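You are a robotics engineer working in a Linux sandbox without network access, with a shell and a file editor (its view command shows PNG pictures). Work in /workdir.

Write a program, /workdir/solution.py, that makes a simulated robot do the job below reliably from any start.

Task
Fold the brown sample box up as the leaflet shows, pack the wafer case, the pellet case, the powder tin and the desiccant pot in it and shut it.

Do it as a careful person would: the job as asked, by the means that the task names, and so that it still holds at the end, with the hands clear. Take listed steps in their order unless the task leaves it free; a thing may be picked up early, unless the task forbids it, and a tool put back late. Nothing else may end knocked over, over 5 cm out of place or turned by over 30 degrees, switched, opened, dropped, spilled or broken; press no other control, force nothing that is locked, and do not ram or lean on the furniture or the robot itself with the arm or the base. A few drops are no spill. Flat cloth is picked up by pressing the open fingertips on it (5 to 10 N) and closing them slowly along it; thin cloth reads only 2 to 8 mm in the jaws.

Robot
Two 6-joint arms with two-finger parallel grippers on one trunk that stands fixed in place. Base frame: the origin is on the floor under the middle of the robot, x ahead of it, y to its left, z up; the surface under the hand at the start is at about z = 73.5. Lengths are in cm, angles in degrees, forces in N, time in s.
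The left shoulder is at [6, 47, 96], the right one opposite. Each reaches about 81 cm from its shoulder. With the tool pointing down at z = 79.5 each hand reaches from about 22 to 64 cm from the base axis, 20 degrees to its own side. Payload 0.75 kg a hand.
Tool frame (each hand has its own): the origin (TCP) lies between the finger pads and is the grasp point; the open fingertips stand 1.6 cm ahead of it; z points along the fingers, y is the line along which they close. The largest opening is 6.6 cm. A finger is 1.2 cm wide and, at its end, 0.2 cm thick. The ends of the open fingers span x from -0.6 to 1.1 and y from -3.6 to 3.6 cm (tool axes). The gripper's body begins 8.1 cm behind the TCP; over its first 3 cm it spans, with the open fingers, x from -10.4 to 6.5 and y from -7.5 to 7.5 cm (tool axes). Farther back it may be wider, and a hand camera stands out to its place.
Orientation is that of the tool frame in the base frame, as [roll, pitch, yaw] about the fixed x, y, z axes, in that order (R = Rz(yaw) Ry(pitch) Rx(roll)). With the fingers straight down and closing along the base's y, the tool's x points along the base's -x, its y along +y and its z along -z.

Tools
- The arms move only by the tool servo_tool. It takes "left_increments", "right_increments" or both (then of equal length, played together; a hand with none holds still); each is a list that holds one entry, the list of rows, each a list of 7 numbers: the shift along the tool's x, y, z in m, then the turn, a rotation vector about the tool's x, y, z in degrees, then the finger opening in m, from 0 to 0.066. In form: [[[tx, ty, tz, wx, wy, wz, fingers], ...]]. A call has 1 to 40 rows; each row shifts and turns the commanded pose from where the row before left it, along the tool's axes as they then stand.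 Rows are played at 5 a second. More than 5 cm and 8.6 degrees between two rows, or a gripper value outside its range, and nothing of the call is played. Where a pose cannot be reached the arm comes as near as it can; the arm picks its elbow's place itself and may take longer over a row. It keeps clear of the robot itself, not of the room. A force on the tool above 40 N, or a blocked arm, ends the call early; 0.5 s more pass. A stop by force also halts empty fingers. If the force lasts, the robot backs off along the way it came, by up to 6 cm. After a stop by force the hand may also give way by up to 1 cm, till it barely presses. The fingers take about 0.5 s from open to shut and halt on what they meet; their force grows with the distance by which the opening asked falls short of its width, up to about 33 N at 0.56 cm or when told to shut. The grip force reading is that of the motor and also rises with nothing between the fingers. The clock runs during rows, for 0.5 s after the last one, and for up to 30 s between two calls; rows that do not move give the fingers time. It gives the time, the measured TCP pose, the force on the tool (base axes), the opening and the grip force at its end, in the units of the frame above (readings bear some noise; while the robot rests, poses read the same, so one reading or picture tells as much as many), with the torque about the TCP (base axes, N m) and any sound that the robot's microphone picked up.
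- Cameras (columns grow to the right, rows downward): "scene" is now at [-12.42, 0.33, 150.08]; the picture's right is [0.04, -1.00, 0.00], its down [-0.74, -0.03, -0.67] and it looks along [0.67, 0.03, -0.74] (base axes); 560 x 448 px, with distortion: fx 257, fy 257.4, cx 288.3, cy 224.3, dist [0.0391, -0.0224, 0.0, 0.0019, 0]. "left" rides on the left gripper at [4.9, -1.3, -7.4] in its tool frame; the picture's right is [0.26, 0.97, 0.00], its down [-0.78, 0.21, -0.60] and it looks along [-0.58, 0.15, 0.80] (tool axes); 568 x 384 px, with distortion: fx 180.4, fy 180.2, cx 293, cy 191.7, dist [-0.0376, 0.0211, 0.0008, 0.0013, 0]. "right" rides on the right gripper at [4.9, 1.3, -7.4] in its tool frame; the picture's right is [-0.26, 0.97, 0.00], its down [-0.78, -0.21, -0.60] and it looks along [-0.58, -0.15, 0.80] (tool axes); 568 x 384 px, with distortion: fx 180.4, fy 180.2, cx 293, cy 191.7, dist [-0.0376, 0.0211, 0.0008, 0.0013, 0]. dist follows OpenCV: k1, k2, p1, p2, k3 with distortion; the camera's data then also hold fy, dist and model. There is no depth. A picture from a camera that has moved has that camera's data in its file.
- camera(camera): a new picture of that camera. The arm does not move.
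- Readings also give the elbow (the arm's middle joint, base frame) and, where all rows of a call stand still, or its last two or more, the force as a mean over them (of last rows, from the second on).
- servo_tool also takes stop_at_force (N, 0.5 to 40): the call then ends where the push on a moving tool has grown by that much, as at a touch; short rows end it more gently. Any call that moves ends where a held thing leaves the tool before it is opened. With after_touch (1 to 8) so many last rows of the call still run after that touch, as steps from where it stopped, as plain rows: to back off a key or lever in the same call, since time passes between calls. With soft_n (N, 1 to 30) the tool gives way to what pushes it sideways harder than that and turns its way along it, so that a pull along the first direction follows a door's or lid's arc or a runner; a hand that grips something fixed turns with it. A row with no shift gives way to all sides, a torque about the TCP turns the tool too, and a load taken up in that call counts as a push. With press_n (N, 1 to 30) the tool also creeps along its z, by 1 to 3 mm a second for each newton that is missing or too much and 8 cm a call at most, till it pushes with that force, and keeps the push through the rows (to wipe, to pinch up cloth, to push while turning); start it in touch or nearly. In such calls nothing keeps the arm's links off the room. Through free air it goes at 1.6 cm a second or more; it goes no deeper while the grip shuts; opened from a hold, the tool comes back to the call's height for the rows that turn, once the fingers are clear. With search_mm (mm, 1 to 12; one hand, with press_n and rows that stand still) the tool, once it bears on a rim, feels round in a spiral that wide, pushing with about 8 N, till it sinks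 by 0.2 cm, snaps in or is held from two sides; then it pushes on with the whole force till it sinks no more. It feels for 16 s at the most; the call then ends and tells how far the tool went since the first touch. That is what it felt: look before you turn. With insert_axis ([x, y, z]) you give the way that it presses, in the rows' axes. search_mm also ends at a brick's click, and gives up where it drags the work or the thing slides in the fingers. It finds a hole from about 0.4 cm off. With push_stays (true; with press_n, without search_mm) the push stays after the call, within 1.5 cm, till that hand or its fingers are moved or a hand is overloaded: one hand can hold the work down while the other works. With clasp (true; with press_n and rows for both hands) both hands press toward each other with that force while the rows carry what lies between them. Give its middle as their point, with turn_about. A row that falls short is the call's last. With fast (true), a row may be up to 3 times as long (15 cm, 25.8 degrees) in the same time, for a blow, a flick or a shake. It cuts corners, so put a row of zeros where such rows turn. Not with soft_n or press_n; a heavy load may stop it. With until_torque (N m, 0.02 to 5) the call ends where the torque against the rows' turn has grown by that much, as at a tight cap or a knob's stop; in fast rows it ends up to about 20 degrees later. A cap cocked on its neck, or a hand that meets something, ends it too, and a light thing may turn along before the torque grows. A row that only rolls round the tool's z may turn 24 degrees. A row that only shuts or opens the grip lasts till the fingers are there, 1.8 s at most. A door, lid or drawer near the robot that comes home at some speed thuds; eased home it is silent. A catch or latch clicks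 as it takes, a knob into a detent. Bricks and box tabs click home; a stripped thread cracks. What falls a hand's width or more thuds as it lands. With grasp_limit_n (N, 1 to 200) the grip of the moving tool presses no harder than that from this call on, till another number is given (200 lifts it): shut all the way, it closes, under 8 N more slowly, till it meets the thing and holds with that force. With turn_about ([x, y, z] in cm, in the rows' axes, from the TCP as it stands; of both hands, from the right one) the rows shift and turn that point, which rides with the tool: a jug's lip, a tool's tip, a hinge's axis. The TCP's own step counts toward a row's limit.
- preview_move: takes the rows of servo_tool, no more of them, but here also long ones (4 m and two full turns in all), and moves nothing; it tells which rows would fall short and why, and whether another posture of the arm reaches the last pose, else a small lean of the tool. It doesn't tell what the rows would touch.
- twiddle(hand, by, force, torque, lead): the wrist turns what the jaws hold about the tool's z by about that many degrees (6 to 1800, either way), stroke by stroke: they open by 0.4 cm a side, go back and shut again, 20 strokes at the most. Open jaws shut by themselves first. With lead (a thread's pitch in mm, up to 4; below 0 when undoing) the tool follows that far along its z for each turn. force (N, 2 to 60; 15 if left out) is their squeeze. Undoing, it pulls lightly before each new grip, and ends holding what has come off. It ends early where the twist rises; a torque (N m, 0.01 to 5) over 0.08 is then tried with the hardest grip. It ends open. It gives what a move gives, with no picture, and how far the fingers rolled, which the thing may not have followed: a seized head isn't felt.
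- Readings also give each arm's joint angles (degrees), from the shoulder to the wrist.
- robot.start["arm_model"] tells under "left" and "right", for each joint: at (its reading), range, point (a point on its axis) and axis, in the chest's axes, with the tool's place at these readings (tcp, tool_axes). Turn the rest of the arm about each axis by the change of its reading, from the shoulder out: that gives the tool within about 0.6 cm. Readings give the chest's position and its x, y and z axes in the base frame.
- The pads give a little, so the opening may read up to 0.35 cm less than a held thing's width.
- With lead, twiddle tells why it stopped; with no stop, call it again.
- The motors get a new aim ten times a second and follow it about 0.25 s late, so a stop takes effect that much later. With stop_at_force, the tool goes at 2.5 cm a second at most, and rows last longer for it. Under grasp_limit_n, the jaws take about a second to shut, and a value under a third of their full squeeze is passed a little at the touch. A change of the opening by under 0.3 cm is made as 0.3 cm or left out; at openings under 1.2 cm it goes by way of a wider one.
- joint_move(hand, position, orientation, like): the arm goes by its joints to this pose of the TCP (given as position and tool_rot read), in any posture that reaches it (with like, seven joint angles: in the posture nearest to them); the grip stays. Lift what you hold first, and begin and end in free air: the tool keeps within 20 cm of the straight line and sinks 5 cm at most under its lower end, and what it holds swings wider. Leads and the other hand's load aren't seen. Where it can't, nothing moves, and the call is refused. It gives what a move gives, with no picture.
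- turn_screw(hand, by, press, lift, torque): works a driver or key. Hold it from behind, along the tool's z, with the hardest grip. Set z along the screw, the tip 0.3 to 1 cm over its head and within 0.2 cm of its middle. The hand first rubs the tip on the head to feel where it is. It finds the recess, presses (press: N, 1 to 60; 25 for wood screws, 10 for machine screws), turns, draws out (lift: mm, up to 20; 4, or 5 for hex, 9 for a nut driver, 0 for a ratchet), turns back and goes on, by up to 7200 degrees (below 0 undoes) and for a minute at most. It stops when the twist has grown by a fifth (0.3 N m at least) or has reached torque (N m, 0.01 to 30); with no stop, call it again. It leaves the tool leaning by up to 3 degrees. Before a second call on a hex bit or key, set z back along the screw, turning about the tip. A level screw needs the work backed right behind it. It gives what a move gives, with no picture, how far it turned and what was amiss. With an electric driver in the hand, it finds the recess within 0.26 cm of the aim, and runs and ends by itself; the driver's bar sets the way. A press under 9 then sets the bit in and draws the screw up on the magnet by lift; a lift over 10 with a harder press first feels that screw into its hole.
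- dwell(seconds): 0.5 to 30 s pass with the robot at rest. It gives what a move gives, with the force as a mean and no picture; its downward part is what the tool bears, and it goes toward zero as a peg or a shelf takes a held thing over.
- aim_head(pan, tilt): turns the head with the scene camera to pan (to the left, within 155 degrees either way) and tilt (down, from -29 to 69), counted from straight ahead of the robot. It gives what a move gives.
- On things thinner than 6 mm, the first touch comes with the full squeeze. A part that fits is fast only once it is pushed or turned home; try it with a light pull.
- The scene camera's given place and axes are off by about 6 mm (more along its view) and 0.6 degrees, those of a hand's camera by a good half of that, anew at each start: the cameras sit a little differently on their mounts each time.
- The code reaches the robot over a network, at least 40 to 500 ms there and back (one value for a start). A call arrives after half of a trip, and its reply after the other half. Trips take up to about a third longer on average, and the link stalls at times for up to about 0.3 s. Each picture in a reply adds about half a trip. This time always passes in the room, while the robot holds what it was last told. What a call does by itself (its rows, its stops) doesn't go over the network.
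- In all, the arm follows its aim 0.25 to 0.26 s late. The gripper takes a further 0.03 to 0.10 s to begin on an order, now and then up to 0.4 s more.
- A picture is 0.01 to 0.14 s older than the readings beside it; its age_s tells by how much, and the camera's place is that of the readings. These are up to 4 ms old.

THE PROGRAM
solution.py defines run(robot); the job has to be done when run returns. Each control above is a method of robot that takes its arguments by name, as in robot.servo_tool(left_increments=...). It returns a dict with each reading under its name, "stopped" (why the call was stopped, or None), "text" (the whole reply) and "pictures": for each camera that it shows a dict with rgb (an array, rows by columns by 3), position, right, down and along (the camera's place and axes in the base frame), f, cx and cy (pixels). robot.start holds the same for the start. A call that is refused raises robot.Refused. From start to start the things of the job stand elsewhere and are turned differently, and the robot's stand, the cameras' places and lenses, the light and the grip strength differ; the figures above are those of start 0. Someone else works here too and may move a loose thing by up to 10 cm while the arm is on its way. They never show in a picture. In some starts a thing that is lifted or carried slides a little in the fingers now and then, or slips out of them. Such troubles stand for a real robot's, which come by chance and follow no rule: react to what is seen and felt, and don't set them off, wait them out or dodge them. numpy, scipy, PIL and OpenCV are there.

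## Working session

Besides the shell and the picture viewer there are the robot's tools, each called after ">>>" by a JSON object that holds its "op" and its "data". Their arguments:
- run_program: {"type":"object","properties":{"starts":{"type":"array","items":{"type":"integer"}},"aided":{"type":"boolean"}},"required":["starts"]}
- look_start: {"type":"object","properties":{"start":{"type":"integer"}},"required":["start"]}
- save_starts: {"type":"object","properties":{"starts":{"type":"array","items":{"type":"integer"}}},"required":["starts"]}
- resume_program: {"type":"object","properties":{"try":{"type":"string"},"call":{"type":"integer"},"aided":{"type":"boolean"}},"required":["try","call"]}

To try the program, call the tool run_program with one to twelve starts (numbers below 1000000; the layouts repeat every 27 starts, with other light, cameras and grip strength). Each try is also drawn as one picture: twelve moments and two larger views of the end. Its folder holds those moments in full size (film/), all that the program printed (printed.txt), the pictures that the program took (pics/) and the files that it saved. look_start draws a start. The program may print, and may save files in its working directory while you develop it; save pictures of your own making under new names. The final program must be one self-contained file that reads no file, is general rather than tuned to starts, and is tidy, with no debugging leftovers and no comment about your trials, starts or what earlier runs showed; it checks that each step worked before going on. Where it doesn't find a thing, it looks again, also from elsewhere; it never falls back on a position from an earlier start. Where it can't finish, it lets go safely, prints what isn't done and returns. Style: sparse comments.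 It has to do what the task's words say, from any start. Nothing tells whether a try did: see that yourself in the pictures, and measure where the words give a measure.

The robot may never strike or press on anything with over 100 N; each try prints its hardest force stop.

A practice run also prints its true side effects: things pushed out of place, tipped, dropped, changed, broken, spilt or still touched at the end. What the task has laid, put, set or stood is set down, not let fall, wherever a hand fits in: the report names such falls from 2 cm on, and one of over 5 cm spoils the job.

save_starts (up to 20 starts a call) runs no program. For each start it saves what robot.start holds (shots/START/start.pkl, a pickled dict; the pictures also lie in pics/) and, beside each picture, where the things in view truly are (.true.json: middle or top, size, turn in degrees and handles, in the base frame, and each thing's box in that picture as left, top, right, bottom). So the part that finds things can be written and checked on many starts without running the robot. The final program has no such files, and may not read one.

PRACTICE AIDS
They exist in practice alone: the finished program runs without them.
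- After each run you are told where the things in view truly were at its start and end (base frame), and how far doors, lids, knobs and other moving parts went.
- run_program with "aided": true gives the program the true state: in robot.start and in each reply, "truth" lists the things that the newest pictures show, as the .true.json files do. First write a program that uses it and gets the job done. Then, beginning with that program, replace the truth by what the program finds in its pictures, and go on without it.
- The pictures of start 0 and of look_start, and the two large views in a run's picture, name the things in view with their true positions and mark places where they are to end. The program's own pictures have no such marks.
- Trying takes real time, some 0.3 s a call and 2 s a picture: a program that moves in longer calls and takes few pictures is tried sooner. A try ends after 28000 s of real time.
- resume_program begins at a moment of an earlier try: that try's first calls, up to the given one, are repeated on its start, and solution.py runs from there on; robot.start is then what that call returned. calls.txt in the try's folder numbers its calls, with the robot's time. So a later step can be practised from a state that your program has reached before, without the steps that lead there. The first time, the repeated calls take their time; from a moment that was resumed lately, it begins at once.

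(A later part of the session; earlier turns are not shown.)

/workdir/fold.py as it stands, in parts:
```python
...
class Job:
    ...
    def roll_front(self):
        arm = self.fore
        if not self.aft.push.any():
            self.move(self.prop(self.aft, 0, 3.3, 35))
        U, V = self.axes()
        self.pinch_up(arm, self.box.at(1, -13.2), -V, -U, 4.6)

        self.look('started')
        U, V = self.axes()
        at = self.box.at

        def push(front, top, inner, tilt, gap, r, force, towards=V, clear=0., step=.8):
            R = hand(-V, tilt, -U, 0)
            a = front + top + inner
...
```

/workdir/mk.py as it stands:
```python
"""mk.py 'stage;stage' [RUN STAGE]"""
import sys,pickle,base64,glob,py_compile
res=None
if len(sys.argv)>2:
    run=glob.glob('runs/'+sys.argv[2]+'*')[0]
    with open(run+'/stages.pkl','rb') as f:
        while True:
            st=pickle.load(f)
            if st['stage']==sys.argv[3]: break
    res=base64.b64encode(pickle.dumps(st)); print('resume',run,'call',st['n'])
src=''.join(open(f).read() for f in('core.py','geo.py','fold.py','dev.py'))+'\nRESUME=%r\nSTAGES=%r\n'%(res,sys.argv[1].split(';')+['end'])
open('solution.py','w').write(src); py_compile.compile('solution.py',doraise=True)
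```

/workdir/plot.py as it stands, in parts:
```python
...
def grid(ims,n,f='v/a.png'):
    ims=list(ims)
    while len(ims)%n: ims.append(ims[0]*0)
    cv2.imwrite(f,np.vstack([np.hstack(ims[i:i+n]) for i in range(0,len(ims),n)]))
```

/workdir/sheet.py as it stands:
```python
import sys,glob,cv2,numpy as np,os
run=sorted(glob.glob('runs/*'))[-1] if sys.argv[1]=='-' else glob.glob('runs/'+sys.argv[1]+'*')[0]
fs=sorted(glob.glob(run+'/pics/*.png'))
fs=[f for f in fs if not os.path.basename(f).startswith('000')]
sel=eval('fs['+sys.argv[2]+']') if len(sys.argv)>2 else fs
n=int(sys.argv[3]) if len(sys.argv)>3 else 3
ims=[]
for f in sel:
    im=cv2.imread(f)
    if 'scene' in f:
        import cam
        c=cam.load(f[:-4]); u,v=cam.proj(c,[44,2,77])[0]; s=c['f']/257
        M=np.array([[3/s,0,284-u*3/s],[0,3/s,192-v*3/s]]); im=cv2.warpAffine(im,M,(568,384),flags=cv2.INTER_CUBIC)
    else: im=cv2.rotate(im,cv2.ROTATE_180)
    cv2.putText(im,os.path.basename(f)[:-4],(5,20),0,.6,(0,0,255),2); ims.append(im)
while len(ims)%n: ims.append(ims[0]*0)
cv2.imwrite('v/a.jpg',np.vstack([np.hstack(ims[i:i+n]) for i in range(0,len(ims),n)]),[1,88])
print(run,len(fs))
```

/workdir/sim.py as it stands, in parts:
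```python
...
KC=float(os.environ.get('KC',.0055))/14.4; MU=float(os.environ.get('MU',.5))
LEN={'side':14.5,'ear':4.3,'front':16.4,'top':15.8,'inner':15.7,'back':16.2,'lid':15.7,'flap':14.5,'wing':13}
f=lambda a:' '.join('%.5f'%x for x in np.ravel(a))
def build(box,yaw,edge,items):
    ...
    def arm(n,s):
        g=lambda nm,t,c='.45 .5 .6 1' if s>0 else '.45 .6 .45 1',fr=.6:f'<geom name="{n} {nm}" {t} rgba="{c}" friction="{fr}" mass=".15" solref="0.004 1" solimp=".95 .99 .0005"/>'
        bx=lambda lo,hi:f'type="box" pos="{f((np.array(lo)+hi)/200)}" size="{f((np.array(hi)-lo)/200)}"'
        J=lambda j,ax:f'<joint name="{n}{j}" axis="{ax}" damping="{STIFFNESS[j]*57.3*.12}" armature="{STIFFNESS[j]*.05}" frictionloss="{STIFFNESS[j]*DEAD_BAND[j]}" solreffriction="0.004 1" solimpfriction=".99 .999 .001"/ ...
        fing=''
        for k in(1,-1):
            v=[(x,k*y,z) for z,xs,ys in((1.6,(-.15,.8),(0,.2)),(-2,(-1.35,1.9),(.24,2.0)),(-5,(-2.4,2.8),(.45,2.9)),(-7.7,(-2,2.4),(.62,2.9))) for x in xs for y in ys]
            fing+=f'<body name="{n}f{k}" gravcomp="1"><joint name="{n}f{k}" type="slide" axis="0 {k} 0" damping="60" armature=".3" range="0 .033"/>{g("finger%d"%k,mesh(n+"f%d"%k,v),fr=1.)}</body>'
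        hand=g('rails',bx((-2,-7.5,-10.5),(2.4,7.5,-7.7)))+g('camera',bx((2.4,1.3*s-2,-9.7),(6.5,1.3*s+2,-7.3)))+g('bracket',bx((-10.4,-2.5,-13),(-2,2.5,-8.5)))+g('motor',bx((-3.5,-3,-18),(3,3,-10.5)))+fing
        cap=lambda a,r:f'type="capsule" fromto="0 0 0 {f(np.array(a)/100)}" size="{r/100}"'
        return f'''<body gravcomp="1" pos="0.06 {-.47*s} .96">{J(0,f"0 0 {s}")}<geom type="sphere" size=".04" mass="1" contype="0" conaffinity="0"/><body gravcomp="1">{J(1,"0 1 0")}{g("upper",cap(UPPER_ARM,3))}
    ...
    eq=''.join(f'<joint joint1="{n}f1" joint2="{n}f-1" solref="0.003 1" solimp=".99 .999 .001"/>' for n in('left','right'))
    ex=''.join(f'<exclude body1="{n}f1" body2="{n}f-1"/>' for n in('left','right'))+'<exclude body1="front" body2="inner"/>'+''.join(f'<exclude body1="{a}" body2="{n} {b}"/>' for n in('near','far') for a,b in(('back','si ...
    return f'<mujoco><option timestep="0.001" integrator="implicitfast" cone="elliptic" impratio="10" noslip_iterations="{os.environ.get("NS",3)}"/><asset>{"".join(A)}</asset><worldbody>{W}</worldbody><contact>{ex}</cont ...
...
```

```bash
cd /workdir && for r in 015_start10 015_start5 016_start10 016_start5 017_start10 017_start5 018_start10 018_start5; do echo == $r; cat runs/$r/log.txt runs/$r/printed.txt 2>/dev/null | grep TRUTH | sed 's/ *TRUTH //; s/\[.*\] [-0-9.]* 0//' | cut -c1-60 | tr '\n' ';' | cut -c1-700; echo; done; sed -n '/^def run/,$p' runs/016_start10/solution.py | head -50
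```

```text
== 015_start10
  (10);right   (10);right pushed  (10);right 30  (10);right   (10);right pushed  (10);right 30  Lside=0 frontwall=0 (10);right   Lside=0 frontwall=0 (10);right pushed  Lside=0 frontwall=0 (10);right 30  Lside=2 (10);right   Lside=2 (10);right pushed  Lside=2 (10);right 30  Lside=23 (10);right 60  Lside=6 (10);right top 105  Lside=6 (10);right released  Lside=6 (10);right top 135  Lside=6 (10);right released  Lside=6 (10);right top 165  Lside=6 (10);right released  Lside=6 (10);right 10s  Lside=6 (10);left   Lside=6 (10);scene 30s  Lside=6 (11);

== 015_start5
  (10);right   (10);right pushed  (10);right 30  Lside=1 (10);right   Lside=1 (10);right pushed  Lside=1 (10);right 30  Lside=1 (10);right   Lside=1 (10);right pushed  Lside=1 (10);right 30  Lside=1 (10);right   Lside=1 (10);right pushed  Lside=1 (10);right 30  backwall=0 Lside=23 lid=-0 (10);right 60  backwall=0 Lside=6 lid=-0 (10);right top 90  backwall=0 Lside=6 lid=-0 (10);right released  backwall=0 Lside=6 lid=-0 (10);right top 120  backwall=0 Lside=6 lid=-0 (10);right released  backwall=0 Lside=6 lid=-0 (10);right top 150  backwall=0 Lside=6 lid=-0 (10);right released  backwall=0 Lside=6 lid=-0 (10);right 10s  backwall=0 Lside=6 lid=-0 (10);left   backwall=0 Lside=6 lid=-0 (10);scene 3

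== 016_start10
  (10);right   (10);right 28  Lside=1 (10);right   Lside=1 (10);right 28  backwall=0 Lside=1 Rbackear=2 lid=-1 Lbackear=1 (1;right   backwall=0 Lside=1 Rbackear=2 lid=-1 Lbackear=1 (10);right 28  backwall=0 Lside=1 Rbackear=2 lid=-0 Lbackear=1 (1;

== 016_start5
  (10);right   (10);right 28  backwall=0 Rbackear=2 lid=-0 Lbackear=1 (10);right   backwall=0 Rbackear=2 lid=-0 Lbackear=1 (10);right 28 [47.3, 4.0, 73.8] 7.0 1 backwall=2 Lside=12 Rbackea;right down  backwall=0 Rbackear=2 lid=-0 Lbackear=1 (10);right under  backwall=0 Rbackear=2 lid=-0 Lbackear=1 (10);right 60  backwall=0 Rbackear=2 lid=-0 Lbackear=1 (10);right top 90  backwall=0 Rbackear=2 lid=-0 Lbackear=1 (10);right released  backwall=0 Rbackear=2 lid=-0 Lbackear=1 (10);right top 120  backwall=0 Rbackear=2 lid=-0 Lbackear=1 (10);right released  backwall=0 Rbackear=2 lid=-0 Lbackear=1 (10);right top 150  backwall=0 Rbackear=2 lid=-0 Lbackear=1 (10);right released  backwall=0 Rbackear=2 li

== 017_start10
  (10);right pressed  (10);right closed  (10);right tilt 5  Lside=8 (10);right tilt 15  Lside=17 (10);right tilt 30  Lside=31 (10);

== 017_start5
  (10);right pressed  (10);right closed  (10);right tilt 5  Lside=7 (10);right tilt 15  Lside=16 (10);

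== 018_start10
  (10);right closed  (10);right tilt 15  Lside=17 (10);right tilt 40  Lside=8 (10);

== 018_start5
  (10);right closed  (10);right tilt 15  Lside=0 (10);right tilt 40  Lside=0 (10);

def run(robot):
    try: main(robot)
    except Failed as e: say('FAILED',e); print('FAILED',e)
def which(robot):
    c=[x for x in robot.start['truth'] if x['name']=='brown sample box'][0]['centre']
    return {(45.7, 13.5): 0, (46.7, 19.8): 1, (43.8, -5.5): 2, (44.9, 9.5): 3, (44.4, 3.1): 4, (46.3, 3.4): 5, (41.0, -0.4): 6, (42.4, 1.6): 7, (47.3, -5.3): 8, (44.6, 5.6): 9, (48.3, -6.6): 10, (45.1, -9.3): 11, (51.0, 2.3): 12, (46.6, -7.5): 13, (47.2, 0.2): 14, (40.6, 3.1): 15, (46.9, -3.2): 16, (45.5, -12.0): 17, (40.8, 6.0): 18, (47.5, -5.6): 19, (43.1, 2.6): 20, (42.6, 3.5): 21, (42.0, -1.3): 22, (45.5, -1.0): 23, (49.4, -2.0): 24, (47.4, 4.8): 25, (47.2, -0.5): 26}[tuple(c[:2])]
def main(robot):
    s=which(robot); B=devbody(robot,s); L,R=B.left,B.right
    c,yaw,_=truth(robot.start)
    def P(u,v,h): return np.r_[c[:2],TABLE]+rz(yaw)@[u,v,h]
    def V(*a): return rz(yaw)@a
    RL=tool(V(0,-.85,-1),V(1,0,0)); RR=tool(V({5:.3,10:.6}[s],0,-1),V(-1,0,0))
    B.move((L,[Way(P(2,6.5,8),RL,6.6),Way(P(2,6.5,1.5))]),(R,[Way(P(-10,-5,8),RR,6.6)]))
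    B.move((L,[Way(P(2,6.5,.35),step=.5),Way(push=[0,0,-18],rows=4)]))
    k=dict(point=(0,3.3,1.6)); v=-4; Ln=4.85; N=6; D=5
    def A(a,r): return P(-8.1-r*cos(a),v,r*sin(a))
    for i in range(3):
        c,yaw,_=snap(robot,'right')
        B.move((R,[Way(P(-13.5,v,2),RR,**k),Way(P(-13.5,v,0.1),step=.7,**k),Way(push=[0,0,-D],rows=2,**k),
            Way(P(-12.95,v,0),push=V(N,0,-D),rows=3,**k),Way(push=V(N,0,-D),rows=2,**k),
            Way(push=V(N,0,0),rows=2,**k)]+[Way(A(a,Ln),push=V(N*cos(a),0,-N*sin(a)*.5),step=.4,**k) for a in (5,10,20,28)]))
        ok=snap(robot,'right','28')[2].get('Lside',99)>12
        B.move((R,[Way(A(8,Ln),push=V(N/2,0,0),step=.6,**k),Way(P(-13.6,v,.3),step=.6,**k)]))
        if ok: break
    else: return
    c,yaw,_=snap(robot,'right','down')
    B.move((R,[Way(P(-13.6,v,0),push=[0,0,-2],rows=2,**k),Way(P(-12.2,v,0),push=V(1.5,0,-1.5),step=.4,**k)]))
    snap(robot,'right','under')
    RF=tool(V(.2,.45,-1),V(-1,0,0))
    B.move((R,[Way(A(15,3.9),step=.5,**k),Way(A(35,3.7),step=.6,**k),Way(A(60,3.5),RF,step=.6,**k)]))
    snap(robot,'right','60')
    for top in {5:(90,120,150),10:(105,135,165)}[s]:
        B.move((R,[Way(A(a,3.5),step=.9,**k) for a in np.linspace(60,top,6)]))
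        snap(robot,'right','top %d'%top)
        B.move((R,[Way(A(a,3.5),step=1.5,**k) for a in np.linspace(top,10,6)]))
        snap(robot,'right','released')
        B.move((R,[Way(A(35,3.5),**k)]))
    B.move((R,[Way(A(10,3.5),**k)]))
    robot.dwell(seconds=10); snap(robot,'right','10s')
    B.move((R,[Way(P(-14,v,2),**k),Way(P(-14,v,9),**k)]))
    snap(robot,'left')
    robot.dwell(seconds=10); snap(robot,'scene','20s')
```

```bash
cd /workdir && python3 sheet.py 022 '18:30' 4
```

```text
runs/022_start10 48
```

View /workdir/v/a.jpg

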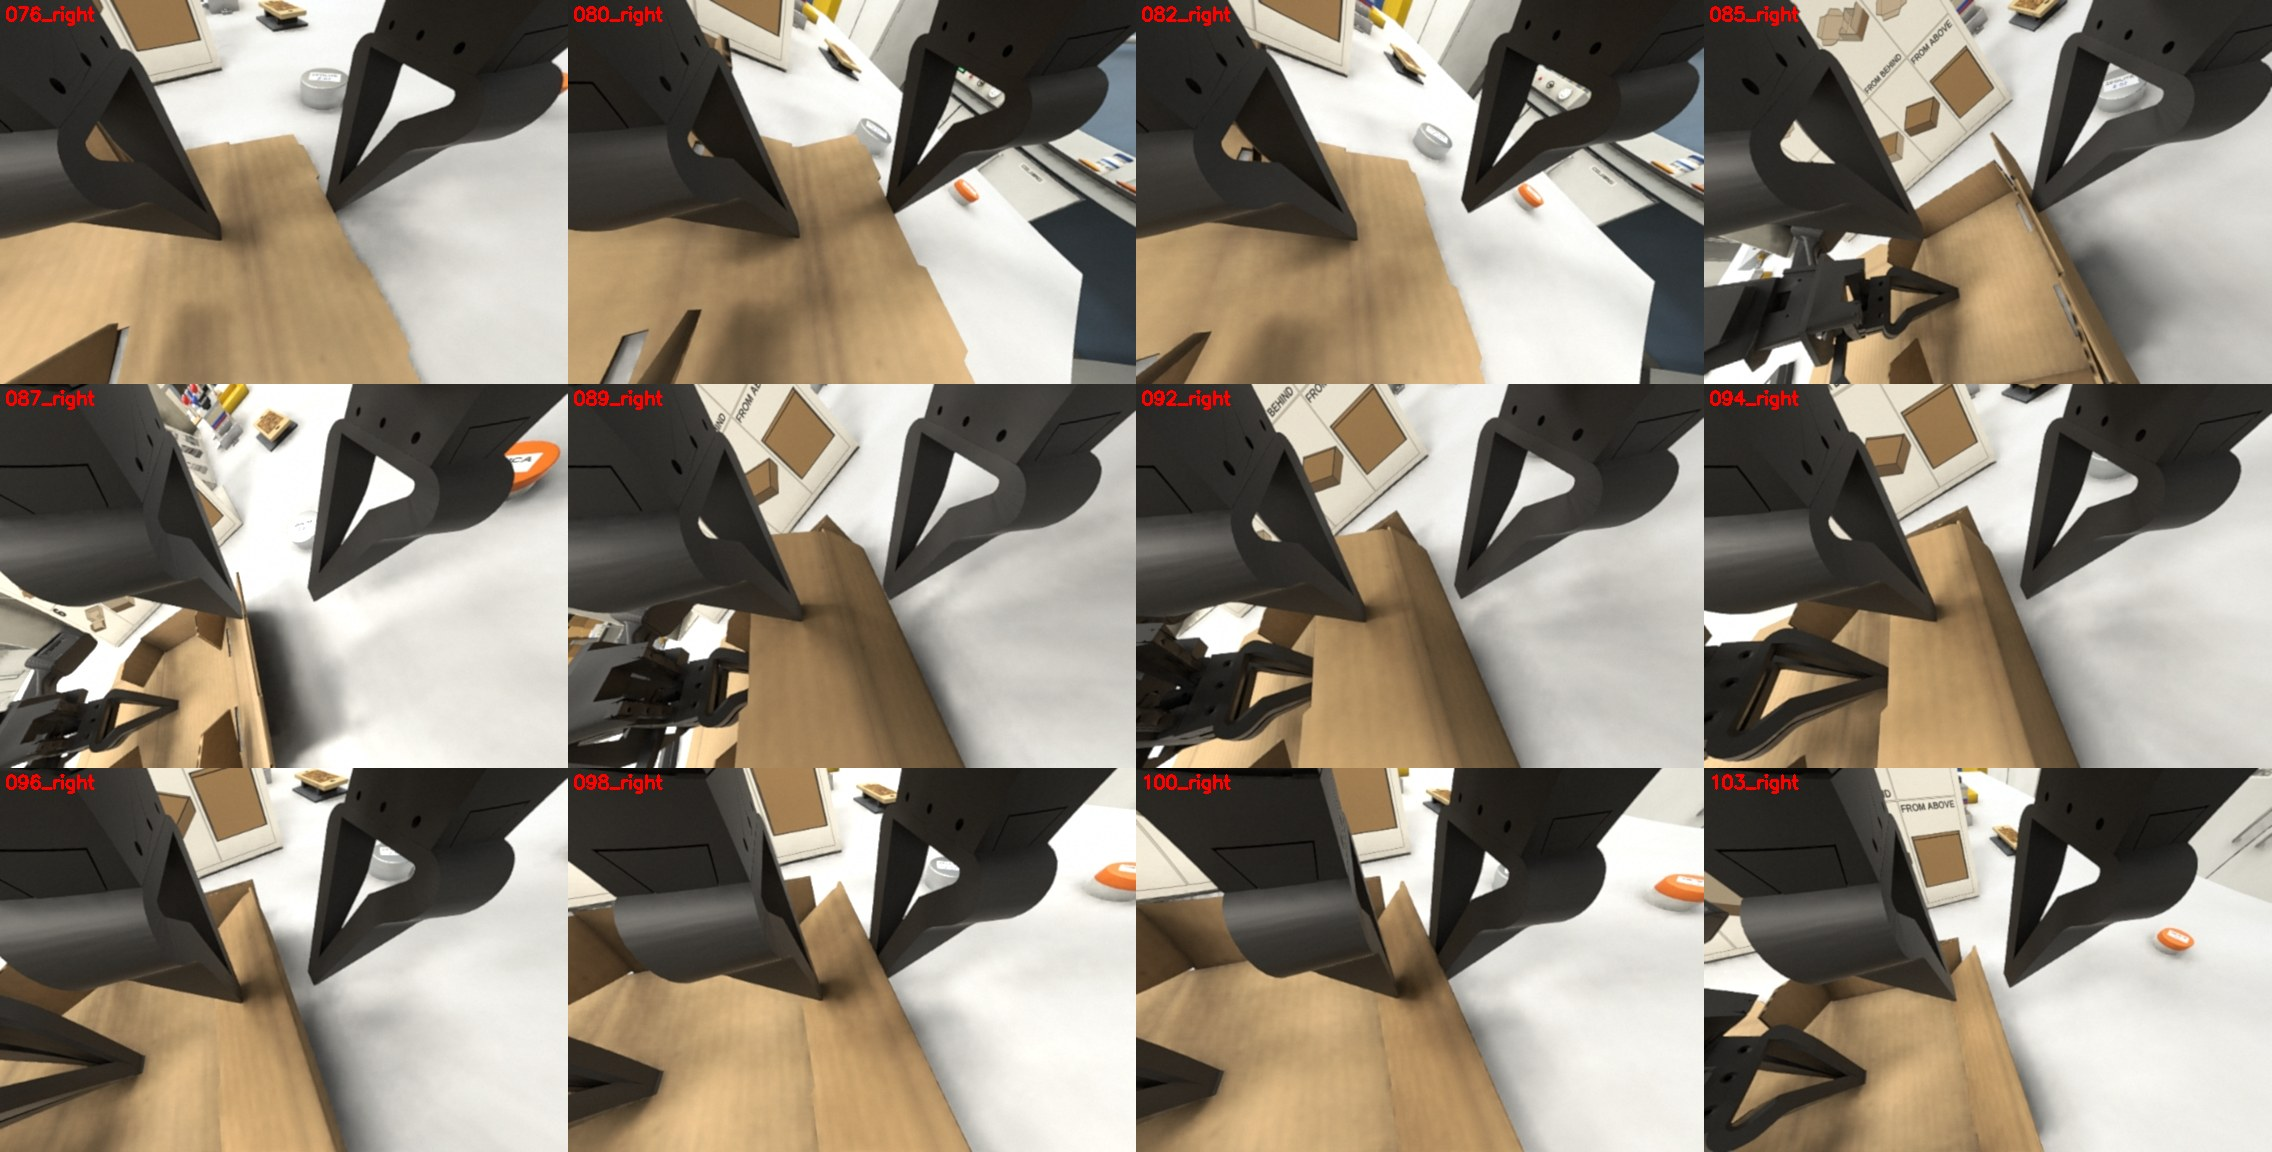

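```bash
cd /workdir && sed 's/  */ /g; s/\[ /[/g' runs/022_start10/log.txt | awk '/STAGE roll_front/,/STAGE away/' | grep -v TRUTH | cut -c1-150; sed -i 's/mesh(n+"f%d"%k,v),fr=1.)/mesh(n+"f%d"%k,v),fr=float(os.environ.get("MF",1)))/' sim.py; sed -i "s/^        self.pinch_up(arm, self.box.at(1, -13.2), -V, -U, 4.6)/&; self.cheat('inner', 4); self.cheat('top', 4)/" fold.py; python3 mk.py 'roll_front()'; for m in .5 ; do MF=$m MU=.3 NS=0 DROP='[LR]bear=[0-9]* ' J=2 python3 sim.py 10 42.5,-6.3,-6 'st(67)' | tail -11 | cut -c1-130 | sed 's/[LR]bear=[0-9]* //g'; done
```

```text
# STAGE roll_front() call 54
163.1 r aim [41.87 -21.04 -0.02] err [-0.33 -0.05 0. ] rot [-0.7 0.4 0.4] push [0. 3. -20.] F [0. -2. 23.] gap 6.34 0.0
170.5 r aim [41.87 -21.04 -0.02] err [-0.37 -0.4 -0. ] rot [-1.2 0.9 0.3] push [0. 0. -20.] F [-6. -4. 24.] gap 5.52 6.6
172.5 r aim [41.9 -20.73 1.47] err [-0.3 -0.19 -0.02] rot [-0.6 1. -0.2] push [0. 0. -20.] F [-11. -9. 25.] gap 5.3 6.6
174.8 r aim [41.76 -22.02 2.31] err [0.05 0.06 -0.34] rot [-0.5 0.5 0.5] push [0. 0. 0.] F [8. 8. -4.] gap 6.34 0.0
183.9 r aim [42.85 -12.58 10.41] err [0.13 -0.27 -0.1 ] rot [-0.6 0.2 0.2] push [0. 0. 0.] F [-7. -5. 1.] gap 6.6 0.0
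187.4 r aim [41.4 -26.29 9. ] err [0.13 0.12 0.03] rot [-0.2 0.3 0.4] push [0. 0. 0.] F [7. 3. -4.] gap 4.05 0.0
193.1 r aim [42.75 -13.45 5.73] err [-0.07 -0.25 -0.4 ] rot [-0.8 0.6 0.3] push [0. 4. -5.] F [-6. -7. 4.] gap 4.95 0.0
194.8 r aim [42.78 -13.2 5.12] err [-0.14 0.01 -0.17] rot [-0.1 0.6 0.3] push [0. 2. -7.] F [-6. -4. 6.] gap 5.39 0.5
197.1 r aim [42.81 -12.95 4.43] err [-0.04 0.26 0.03] rot [-0.1 0.4 0.7] push [-0. -1. -8.] F [-5. -2. 8.] gap 5.13 2.2
198.8 r aim [42.82 -12.81 3.6 ] err [-0.11 -0.5 -0.52] rot [-1. 0.8 0.4] push [-0. -5. -8.] F [-6. -1. 6.] gap 4.07 2.0
200.6 r aim [42.8 -12.98 2.76] err [0.33 -1.19 -0.42] rot [-1.2 0.7 -0.3] push [-1. -7. -4.] F [-8. -4. 5.] gap 2.79 1.1
203.3 r aim [42.73 -13.69 2. ] err [0.46 -0.51 0.28] rot [-0.1 0.2 0.1] push [0. 0. 0.] F [-9. -11. 6.] gap 1.83 22.5
206.2 r aim [42.73 -13.69 10. ] err [0.1 -0.17 -0.35] rot [-0.6 0.4 0.2] push [0. 0. 0.] F [-1. -1. -4.] gap 3.01 0.0
# STAGE away(J.fore) call 79
   TRUTH _half [42.5, -6.0, 73.6] -6.2 0 Lfear=77 Lside=63 Rfear=77 Rside=63 Wtop=11 fW=23 innerW=12
   TRUTH up2 [42.5, -5.9, 73.6] -6.3 0 Lfear=97 Lside=63 Rfear=97 Rside=63 Wtop=35 fW=82 innerW=29
   TRUTH open [42.6, -5.9, 73.6] -6.3 0 Lfear=109 Lside=67 Rfear=109 Rside=67 Wtop=40 fW=86 innerW=35
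   TRUTH a [42.6, -5.9, 73.6] -6.1 0 Lfear=120 Lside=72 Rfear=120 Rside=72 Wtop=42 fW=89 innerW=40
   TRUTH b [42.7, -5.8, 73.6] -5.9 0 Lfear=127 Lside=80 Rfear=127 Rside=80 Wtop=47 fW=89 innerW=45
   TRUTH c [42.8, -5.9, 73.6] -5.8 0 Lfear=89 Lside=86 Rfear=89 Rside=86 Wtop=67 fW=86 innerW=73
36.7 r #  HITS {'CLICK': 0} aim [ 42.7 -13.4   2. ] err [0.62 0.05 0.72] rot [ 0.4 -0.9  0.2] push [0. 0. 0.] F [-11. -12.  12.] g
   TRUTH d [42.8, -5.9, 73.6] -5.9 0 Lfear=89 Lside=89 Rfear=89 Rside=89 Wtop=91 fW=90 innerW=91
   TRUTH _front [42.8, -5.9, 73.6] -6.0 0 Lfear=89 Lside=89 Rfear=89 Rside=89 Wtop=90 fW=90 innerW=90
# STAGE end call 26
END 38.40000000000121
```

```bash
cd /workdir && sed -i "s/'front':16.4/'front':float(os.environ.get('KF',9))/" sim.py && sed -i "s/,('front','side'),/,/" sim.py && grep -c "'back','side'" sim.py; export DROP='[LR]bear=[0-9]* ' NS=0 MU=.4; for a in ".4 9" ".6 7"; do set -- $a; (MF=$1 KF=$2 J=$2 python3 sim.py 10 42.5,-6.3,-6 'st(67)' | tail -12 | cut -c1-130 | sed 's/[LR]bear=[0-9]* //g; s/TRUTH //' > /tmp/o$2 ) & done; wait; cat /tmp/o9 /tmp/o7
```

```text
1
   _started [42.6, -6.1, 73.6] -5.9 0 Lfear=78 Lside=63 Rfear=78 Rside=63 Wtop=4 innerW=4
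   up [42.5, -6.0, 73.6] -6.2 0 Lfear=79 Lside=63 Rfear=79 Rside=63 Wtop=10 fW=69 innerW=17
   _half [42.5, -6.0, 73.6] -6.3 0 Lfear=78 Lside=63 Rfear=78 Rside=63 Wtop=3 fW=32 innerW=13
   up2 [42.5, -5.9, 73.6] -6.4 0 Lfear=107 Lside=64 Rfear=107 Rside=64 Wtop=15 fW=96 innerW=23
   open [42.5, -5.9, 73.6] -6.4 0 Lfear=118 Lside=67 Rfear=118 Rside=67 Wtop=24 fW=100 innerW=28
   a [42.6, -5.9, 73.6] -6.2 0 Lfear=128 Lside=71 Rfear=128 Rside=71 Wtop=31 fW=102 innerW=31
   b [42.7, -5.8, 73.6] -6.0 0 Lfear=133 Lside=74 Rfear=133 Rside=74 Wtop=36 fW=102 innerW=33
   c [42.8, -5.5, 73.6] -5.9 0 Lfear=133 Lside=76 Rfear=133 Rside=76 Wtop=40 fW=99 innerW=36
   d [43.0, -5.5, 73.6] -5.7 0 Lfear=128 Lside=76 Rfear=128 Rside=76 Wtop=47 fW=98 innerW=27
   _front [43.2, -5.0, 73.6] -5.3 0 Lfear=80 Lside=67 Rfear=80 Rside=67 Wtop=21 fW=52 innerW=16
# STAGE end call 26
END 38.40000000000121
   _started [42.6, -6.1, 73.6] -5.8 0 Lfear=78 Lside=63 Rfear=78 Rside=63 Wtop=4 innerW=4
   up [42.5, -6.0, 73.6] -6.1 0 Lfear=80 Lside=63 Rfear=80 Rside=63 Wtop=7 fW=71 innerW=15
   _half [42.5, -6.0, 73.6] -6.2 0 Lfear=79 Lside=63 Rfear=79 Rside=63 Wtop=3 fW=34 innerW=13
   up2 [42.5, -5.9, 73.6] -6.3 0 Lfear=109 Lside=64 Rfear=109 Rside=64 Wtop=13 fW=98 innerW=22
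   open [42.5, -5.9, 73.6] -6.2 0 Lfear=120 Lside=67 Rfear=120 Rside=67 Wtop=21 fW=102 innerW=27
   a [42.6, -5.9, 73.6] -6.0 0 Lfear=129 Lside=71 Rfear=129 Rside=71 Wtop=29 fW=103 innerW=31
   b [42.8, -5.8, 73.6] -5.7 0 Lfear=133 Lside=74 Rfear=133 Rside=74 Wtop=35 fW=103 innerW=32
   c [43.0, -5.7, 73.6] -5.4 0 Lfear=135 Lside=76 Rfear=135 Rside=76 Wtop=39 fW=101 innerW=35
   d [43.1, -5.6, 73.6] -5.1 0 Lfear=130 Lside=76 Rfear=130 Rside=76 Wtop=46 fW=97 innerW=29
   _front [43.3, -5.1, 73.6] -4.9 0 Lfear=80 Lside=67 Rfear=80 Rside=67 Wtop=22 fW=53 innerW=15
# STAGE end call 26
END 38.60000000000074
```

```bash
cd /workdir && sed -i "s/+eval(pat)/+eval(pat,dict(o=o,ang=ang,re=re))/" grid.py && cat > gf.sh <<'E'
python3 grid.py 'st($S,front=33,top=6,inner=6)' "' '.join(ang(o,t,'fW','Wtop','innerW','Lfear') for t in('up2','open','a','b','c'))+(' CLICK' if 'CLICK' in o else '')+''.join(re.findall('FAILED.{50}',o)[:1])" "$@"
E
time bash gf.sh 'S=72|79' 'MF=.4|.6' 'P=r=3.8,f=84|r=4.2,f=78|r=3.5,f=76'
```

```text
72 .4 r=3.8,f=84 : 90,19,18,96 92,29,30,105 96,34,43,116 95,33,54,118 94,36,57,117
72 .4 r=4.2,f=78 : 87,17,16,90 90,27,27,100 93,34,41,111 96,33,55,118 94,37,56,118
72 .4 r=3.5,f=76 : 87,14,13,89 94,19,17,102 98,31,28,114 100,42,30,129 99,42,37,129
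72 .6 r=3.8,f=84 : 90,19,18,95 90,31,33,103 93,35,45,113 94,40,55,115 86,65,79,89 CLICK
72 .6 r=4.2,f=78 : 86,17,16,90 87,29,30,98 91,35,43,109 95,34,55,118 94,29,67,116
72 .6 r=3.5,f=76 : 87,14,13,89 90,25,23,98 92,35,36,109 97,36,44,120 95,38,50,121
79 .4 r=3.8,f=84 : 91,18,17,94 92,30,31,98 91,43,48,98 88,59,63,92 86,67,77,89 CLICK
79 .4 r=4.2,f=78 : 88,16,15,89 90,28,28,95 89,40,47,96 89,59,64,92 86,68,78,89 CLICK
79 .4 r=3.5,f=76 : 88,13,11,89 92,23,19,97 93,36,36,102 91,58,60,95 86,68,74,89 CLICK
79 .6 r=3.8,f=84 : 90,19,18,93 89,32,33,96 89,43,50,96 87,60,64,90 86,67,77,89 CLICK
79 .6 r=4.2,f=78 : 88,16,15,89 88,29,29,93 87,41,48,95 90,60,63,94 86,71,76,89 CLICK
79 .6 r=3.5,f=76 : 88,13,11,89 90,25,23,94 89,39,41,97 91,59,60,95 86,71,71,89 CLICK
real	0m23.018s
user	0m44.513s
sys	0m0.767s
```

```bash
cd /workdir && sed 's/  */ /g; s/\[ /[/g' runs/022_start10/log.txt | grep -B1 -E "TRUTH (swept|.*ear )" | grep -v -E "TRUTH|--" | cut -c1-150;  sed 's/  */ /g; s/\[ /[/g' runs/022_start10/log.txt | tail -5 | cut -c1-300; python3 sheet.py 022 '30:42' 4
```

```text
53.9 r aim [43.25 -10.93 2.65] err [0.22 0. 0.15] rot [0. -0.3 0.1] push [-6. 0. -11.] F [6. 0. 16.] gap 6.6 0.5
90.0 r aim [40.22 -10.71 2.21] err [0.27 -0.43 0.39] rot [-0.4 -0.2 0.6] push [5. -1. -11.] F [-13. -10. 22.] gap 6.6 0.7
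93.4 r aim [34.9 -10.15 9.38] err [0.08 -0.07 -0.21] rot [-0.5 0.2 0. ] push [0. 0. 0.] F [-1. 0. -4.] gap 6.6 0.0
112.0 l aim [49.82 -3.69 3.35] err [-0.1 0.03 -0.16] rot [0.8 0.2 -0.3] push [0. 0. 0.] F [-9. 10. 3.] gap 0.0 17.1
122.1 l aim [35.7 -2.21 3.35] err [0.08 0.09 -0.11] rot [0.6 0.1 0.1] push [0. 0. 0.] F [7. -7. -3.] gap 0.0 17.2
143.7 r aim [49.1 -10.69 3.35] err [-0.2 0.05 -0.18] rot [-0.3 0.2 0.4] push [0. 0. 0.] F [-7. -5. 3.] gap 0.0 17.4
153.8 r aim [34.95 -9.2 3.35] err [0.33 -0.09 0.17] rot [-0.1 -0.4 -0.1] push [0. 0. 0.] F [2. 1. 4.] gap 0.0 17.0
283.7 l aim [33.93 15.64 5.83] err [0.04 -0.09 -0.01] rot [-0. 0.3 -0.3] push [0. 0. 0.] F [7. -6. -3.] gap 6.6 0.1
 TRUTH _curled [41.8, -6.7, 73.7] -1.0 0 Lbear=87 Lfear=94 Rwing=10 Wtop=87 fW=56 innerW=6
287.6 l aim [34.94 15.42 0.2 ] err [0.01 0.07 0.03] rot [0.3 0.2 -0.3] push [0. 0. -22.] F [3. -1. 23.] gap 6.6 0.0
288.7 l # stops so far: 1, the hardest at 40 N | stopped in row 2 (left hand): the force on the tool passed its limit at 40 N (the readings are from after the stop); the commanded pose is now the measured one aim [35.2 15.42 0.2 ] err [-0.23 0.04 0.07] rot [0.1 0.4 -0.1] push [0. 0. -22.] F [-3. 2. 
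FAILED a move was stopped: stopped in row 2 (left hand): the force on the tool passed its limit at 40 N (the readings are from after the stop); the commanded pose is now the measured one
runs/022_start10 48
```

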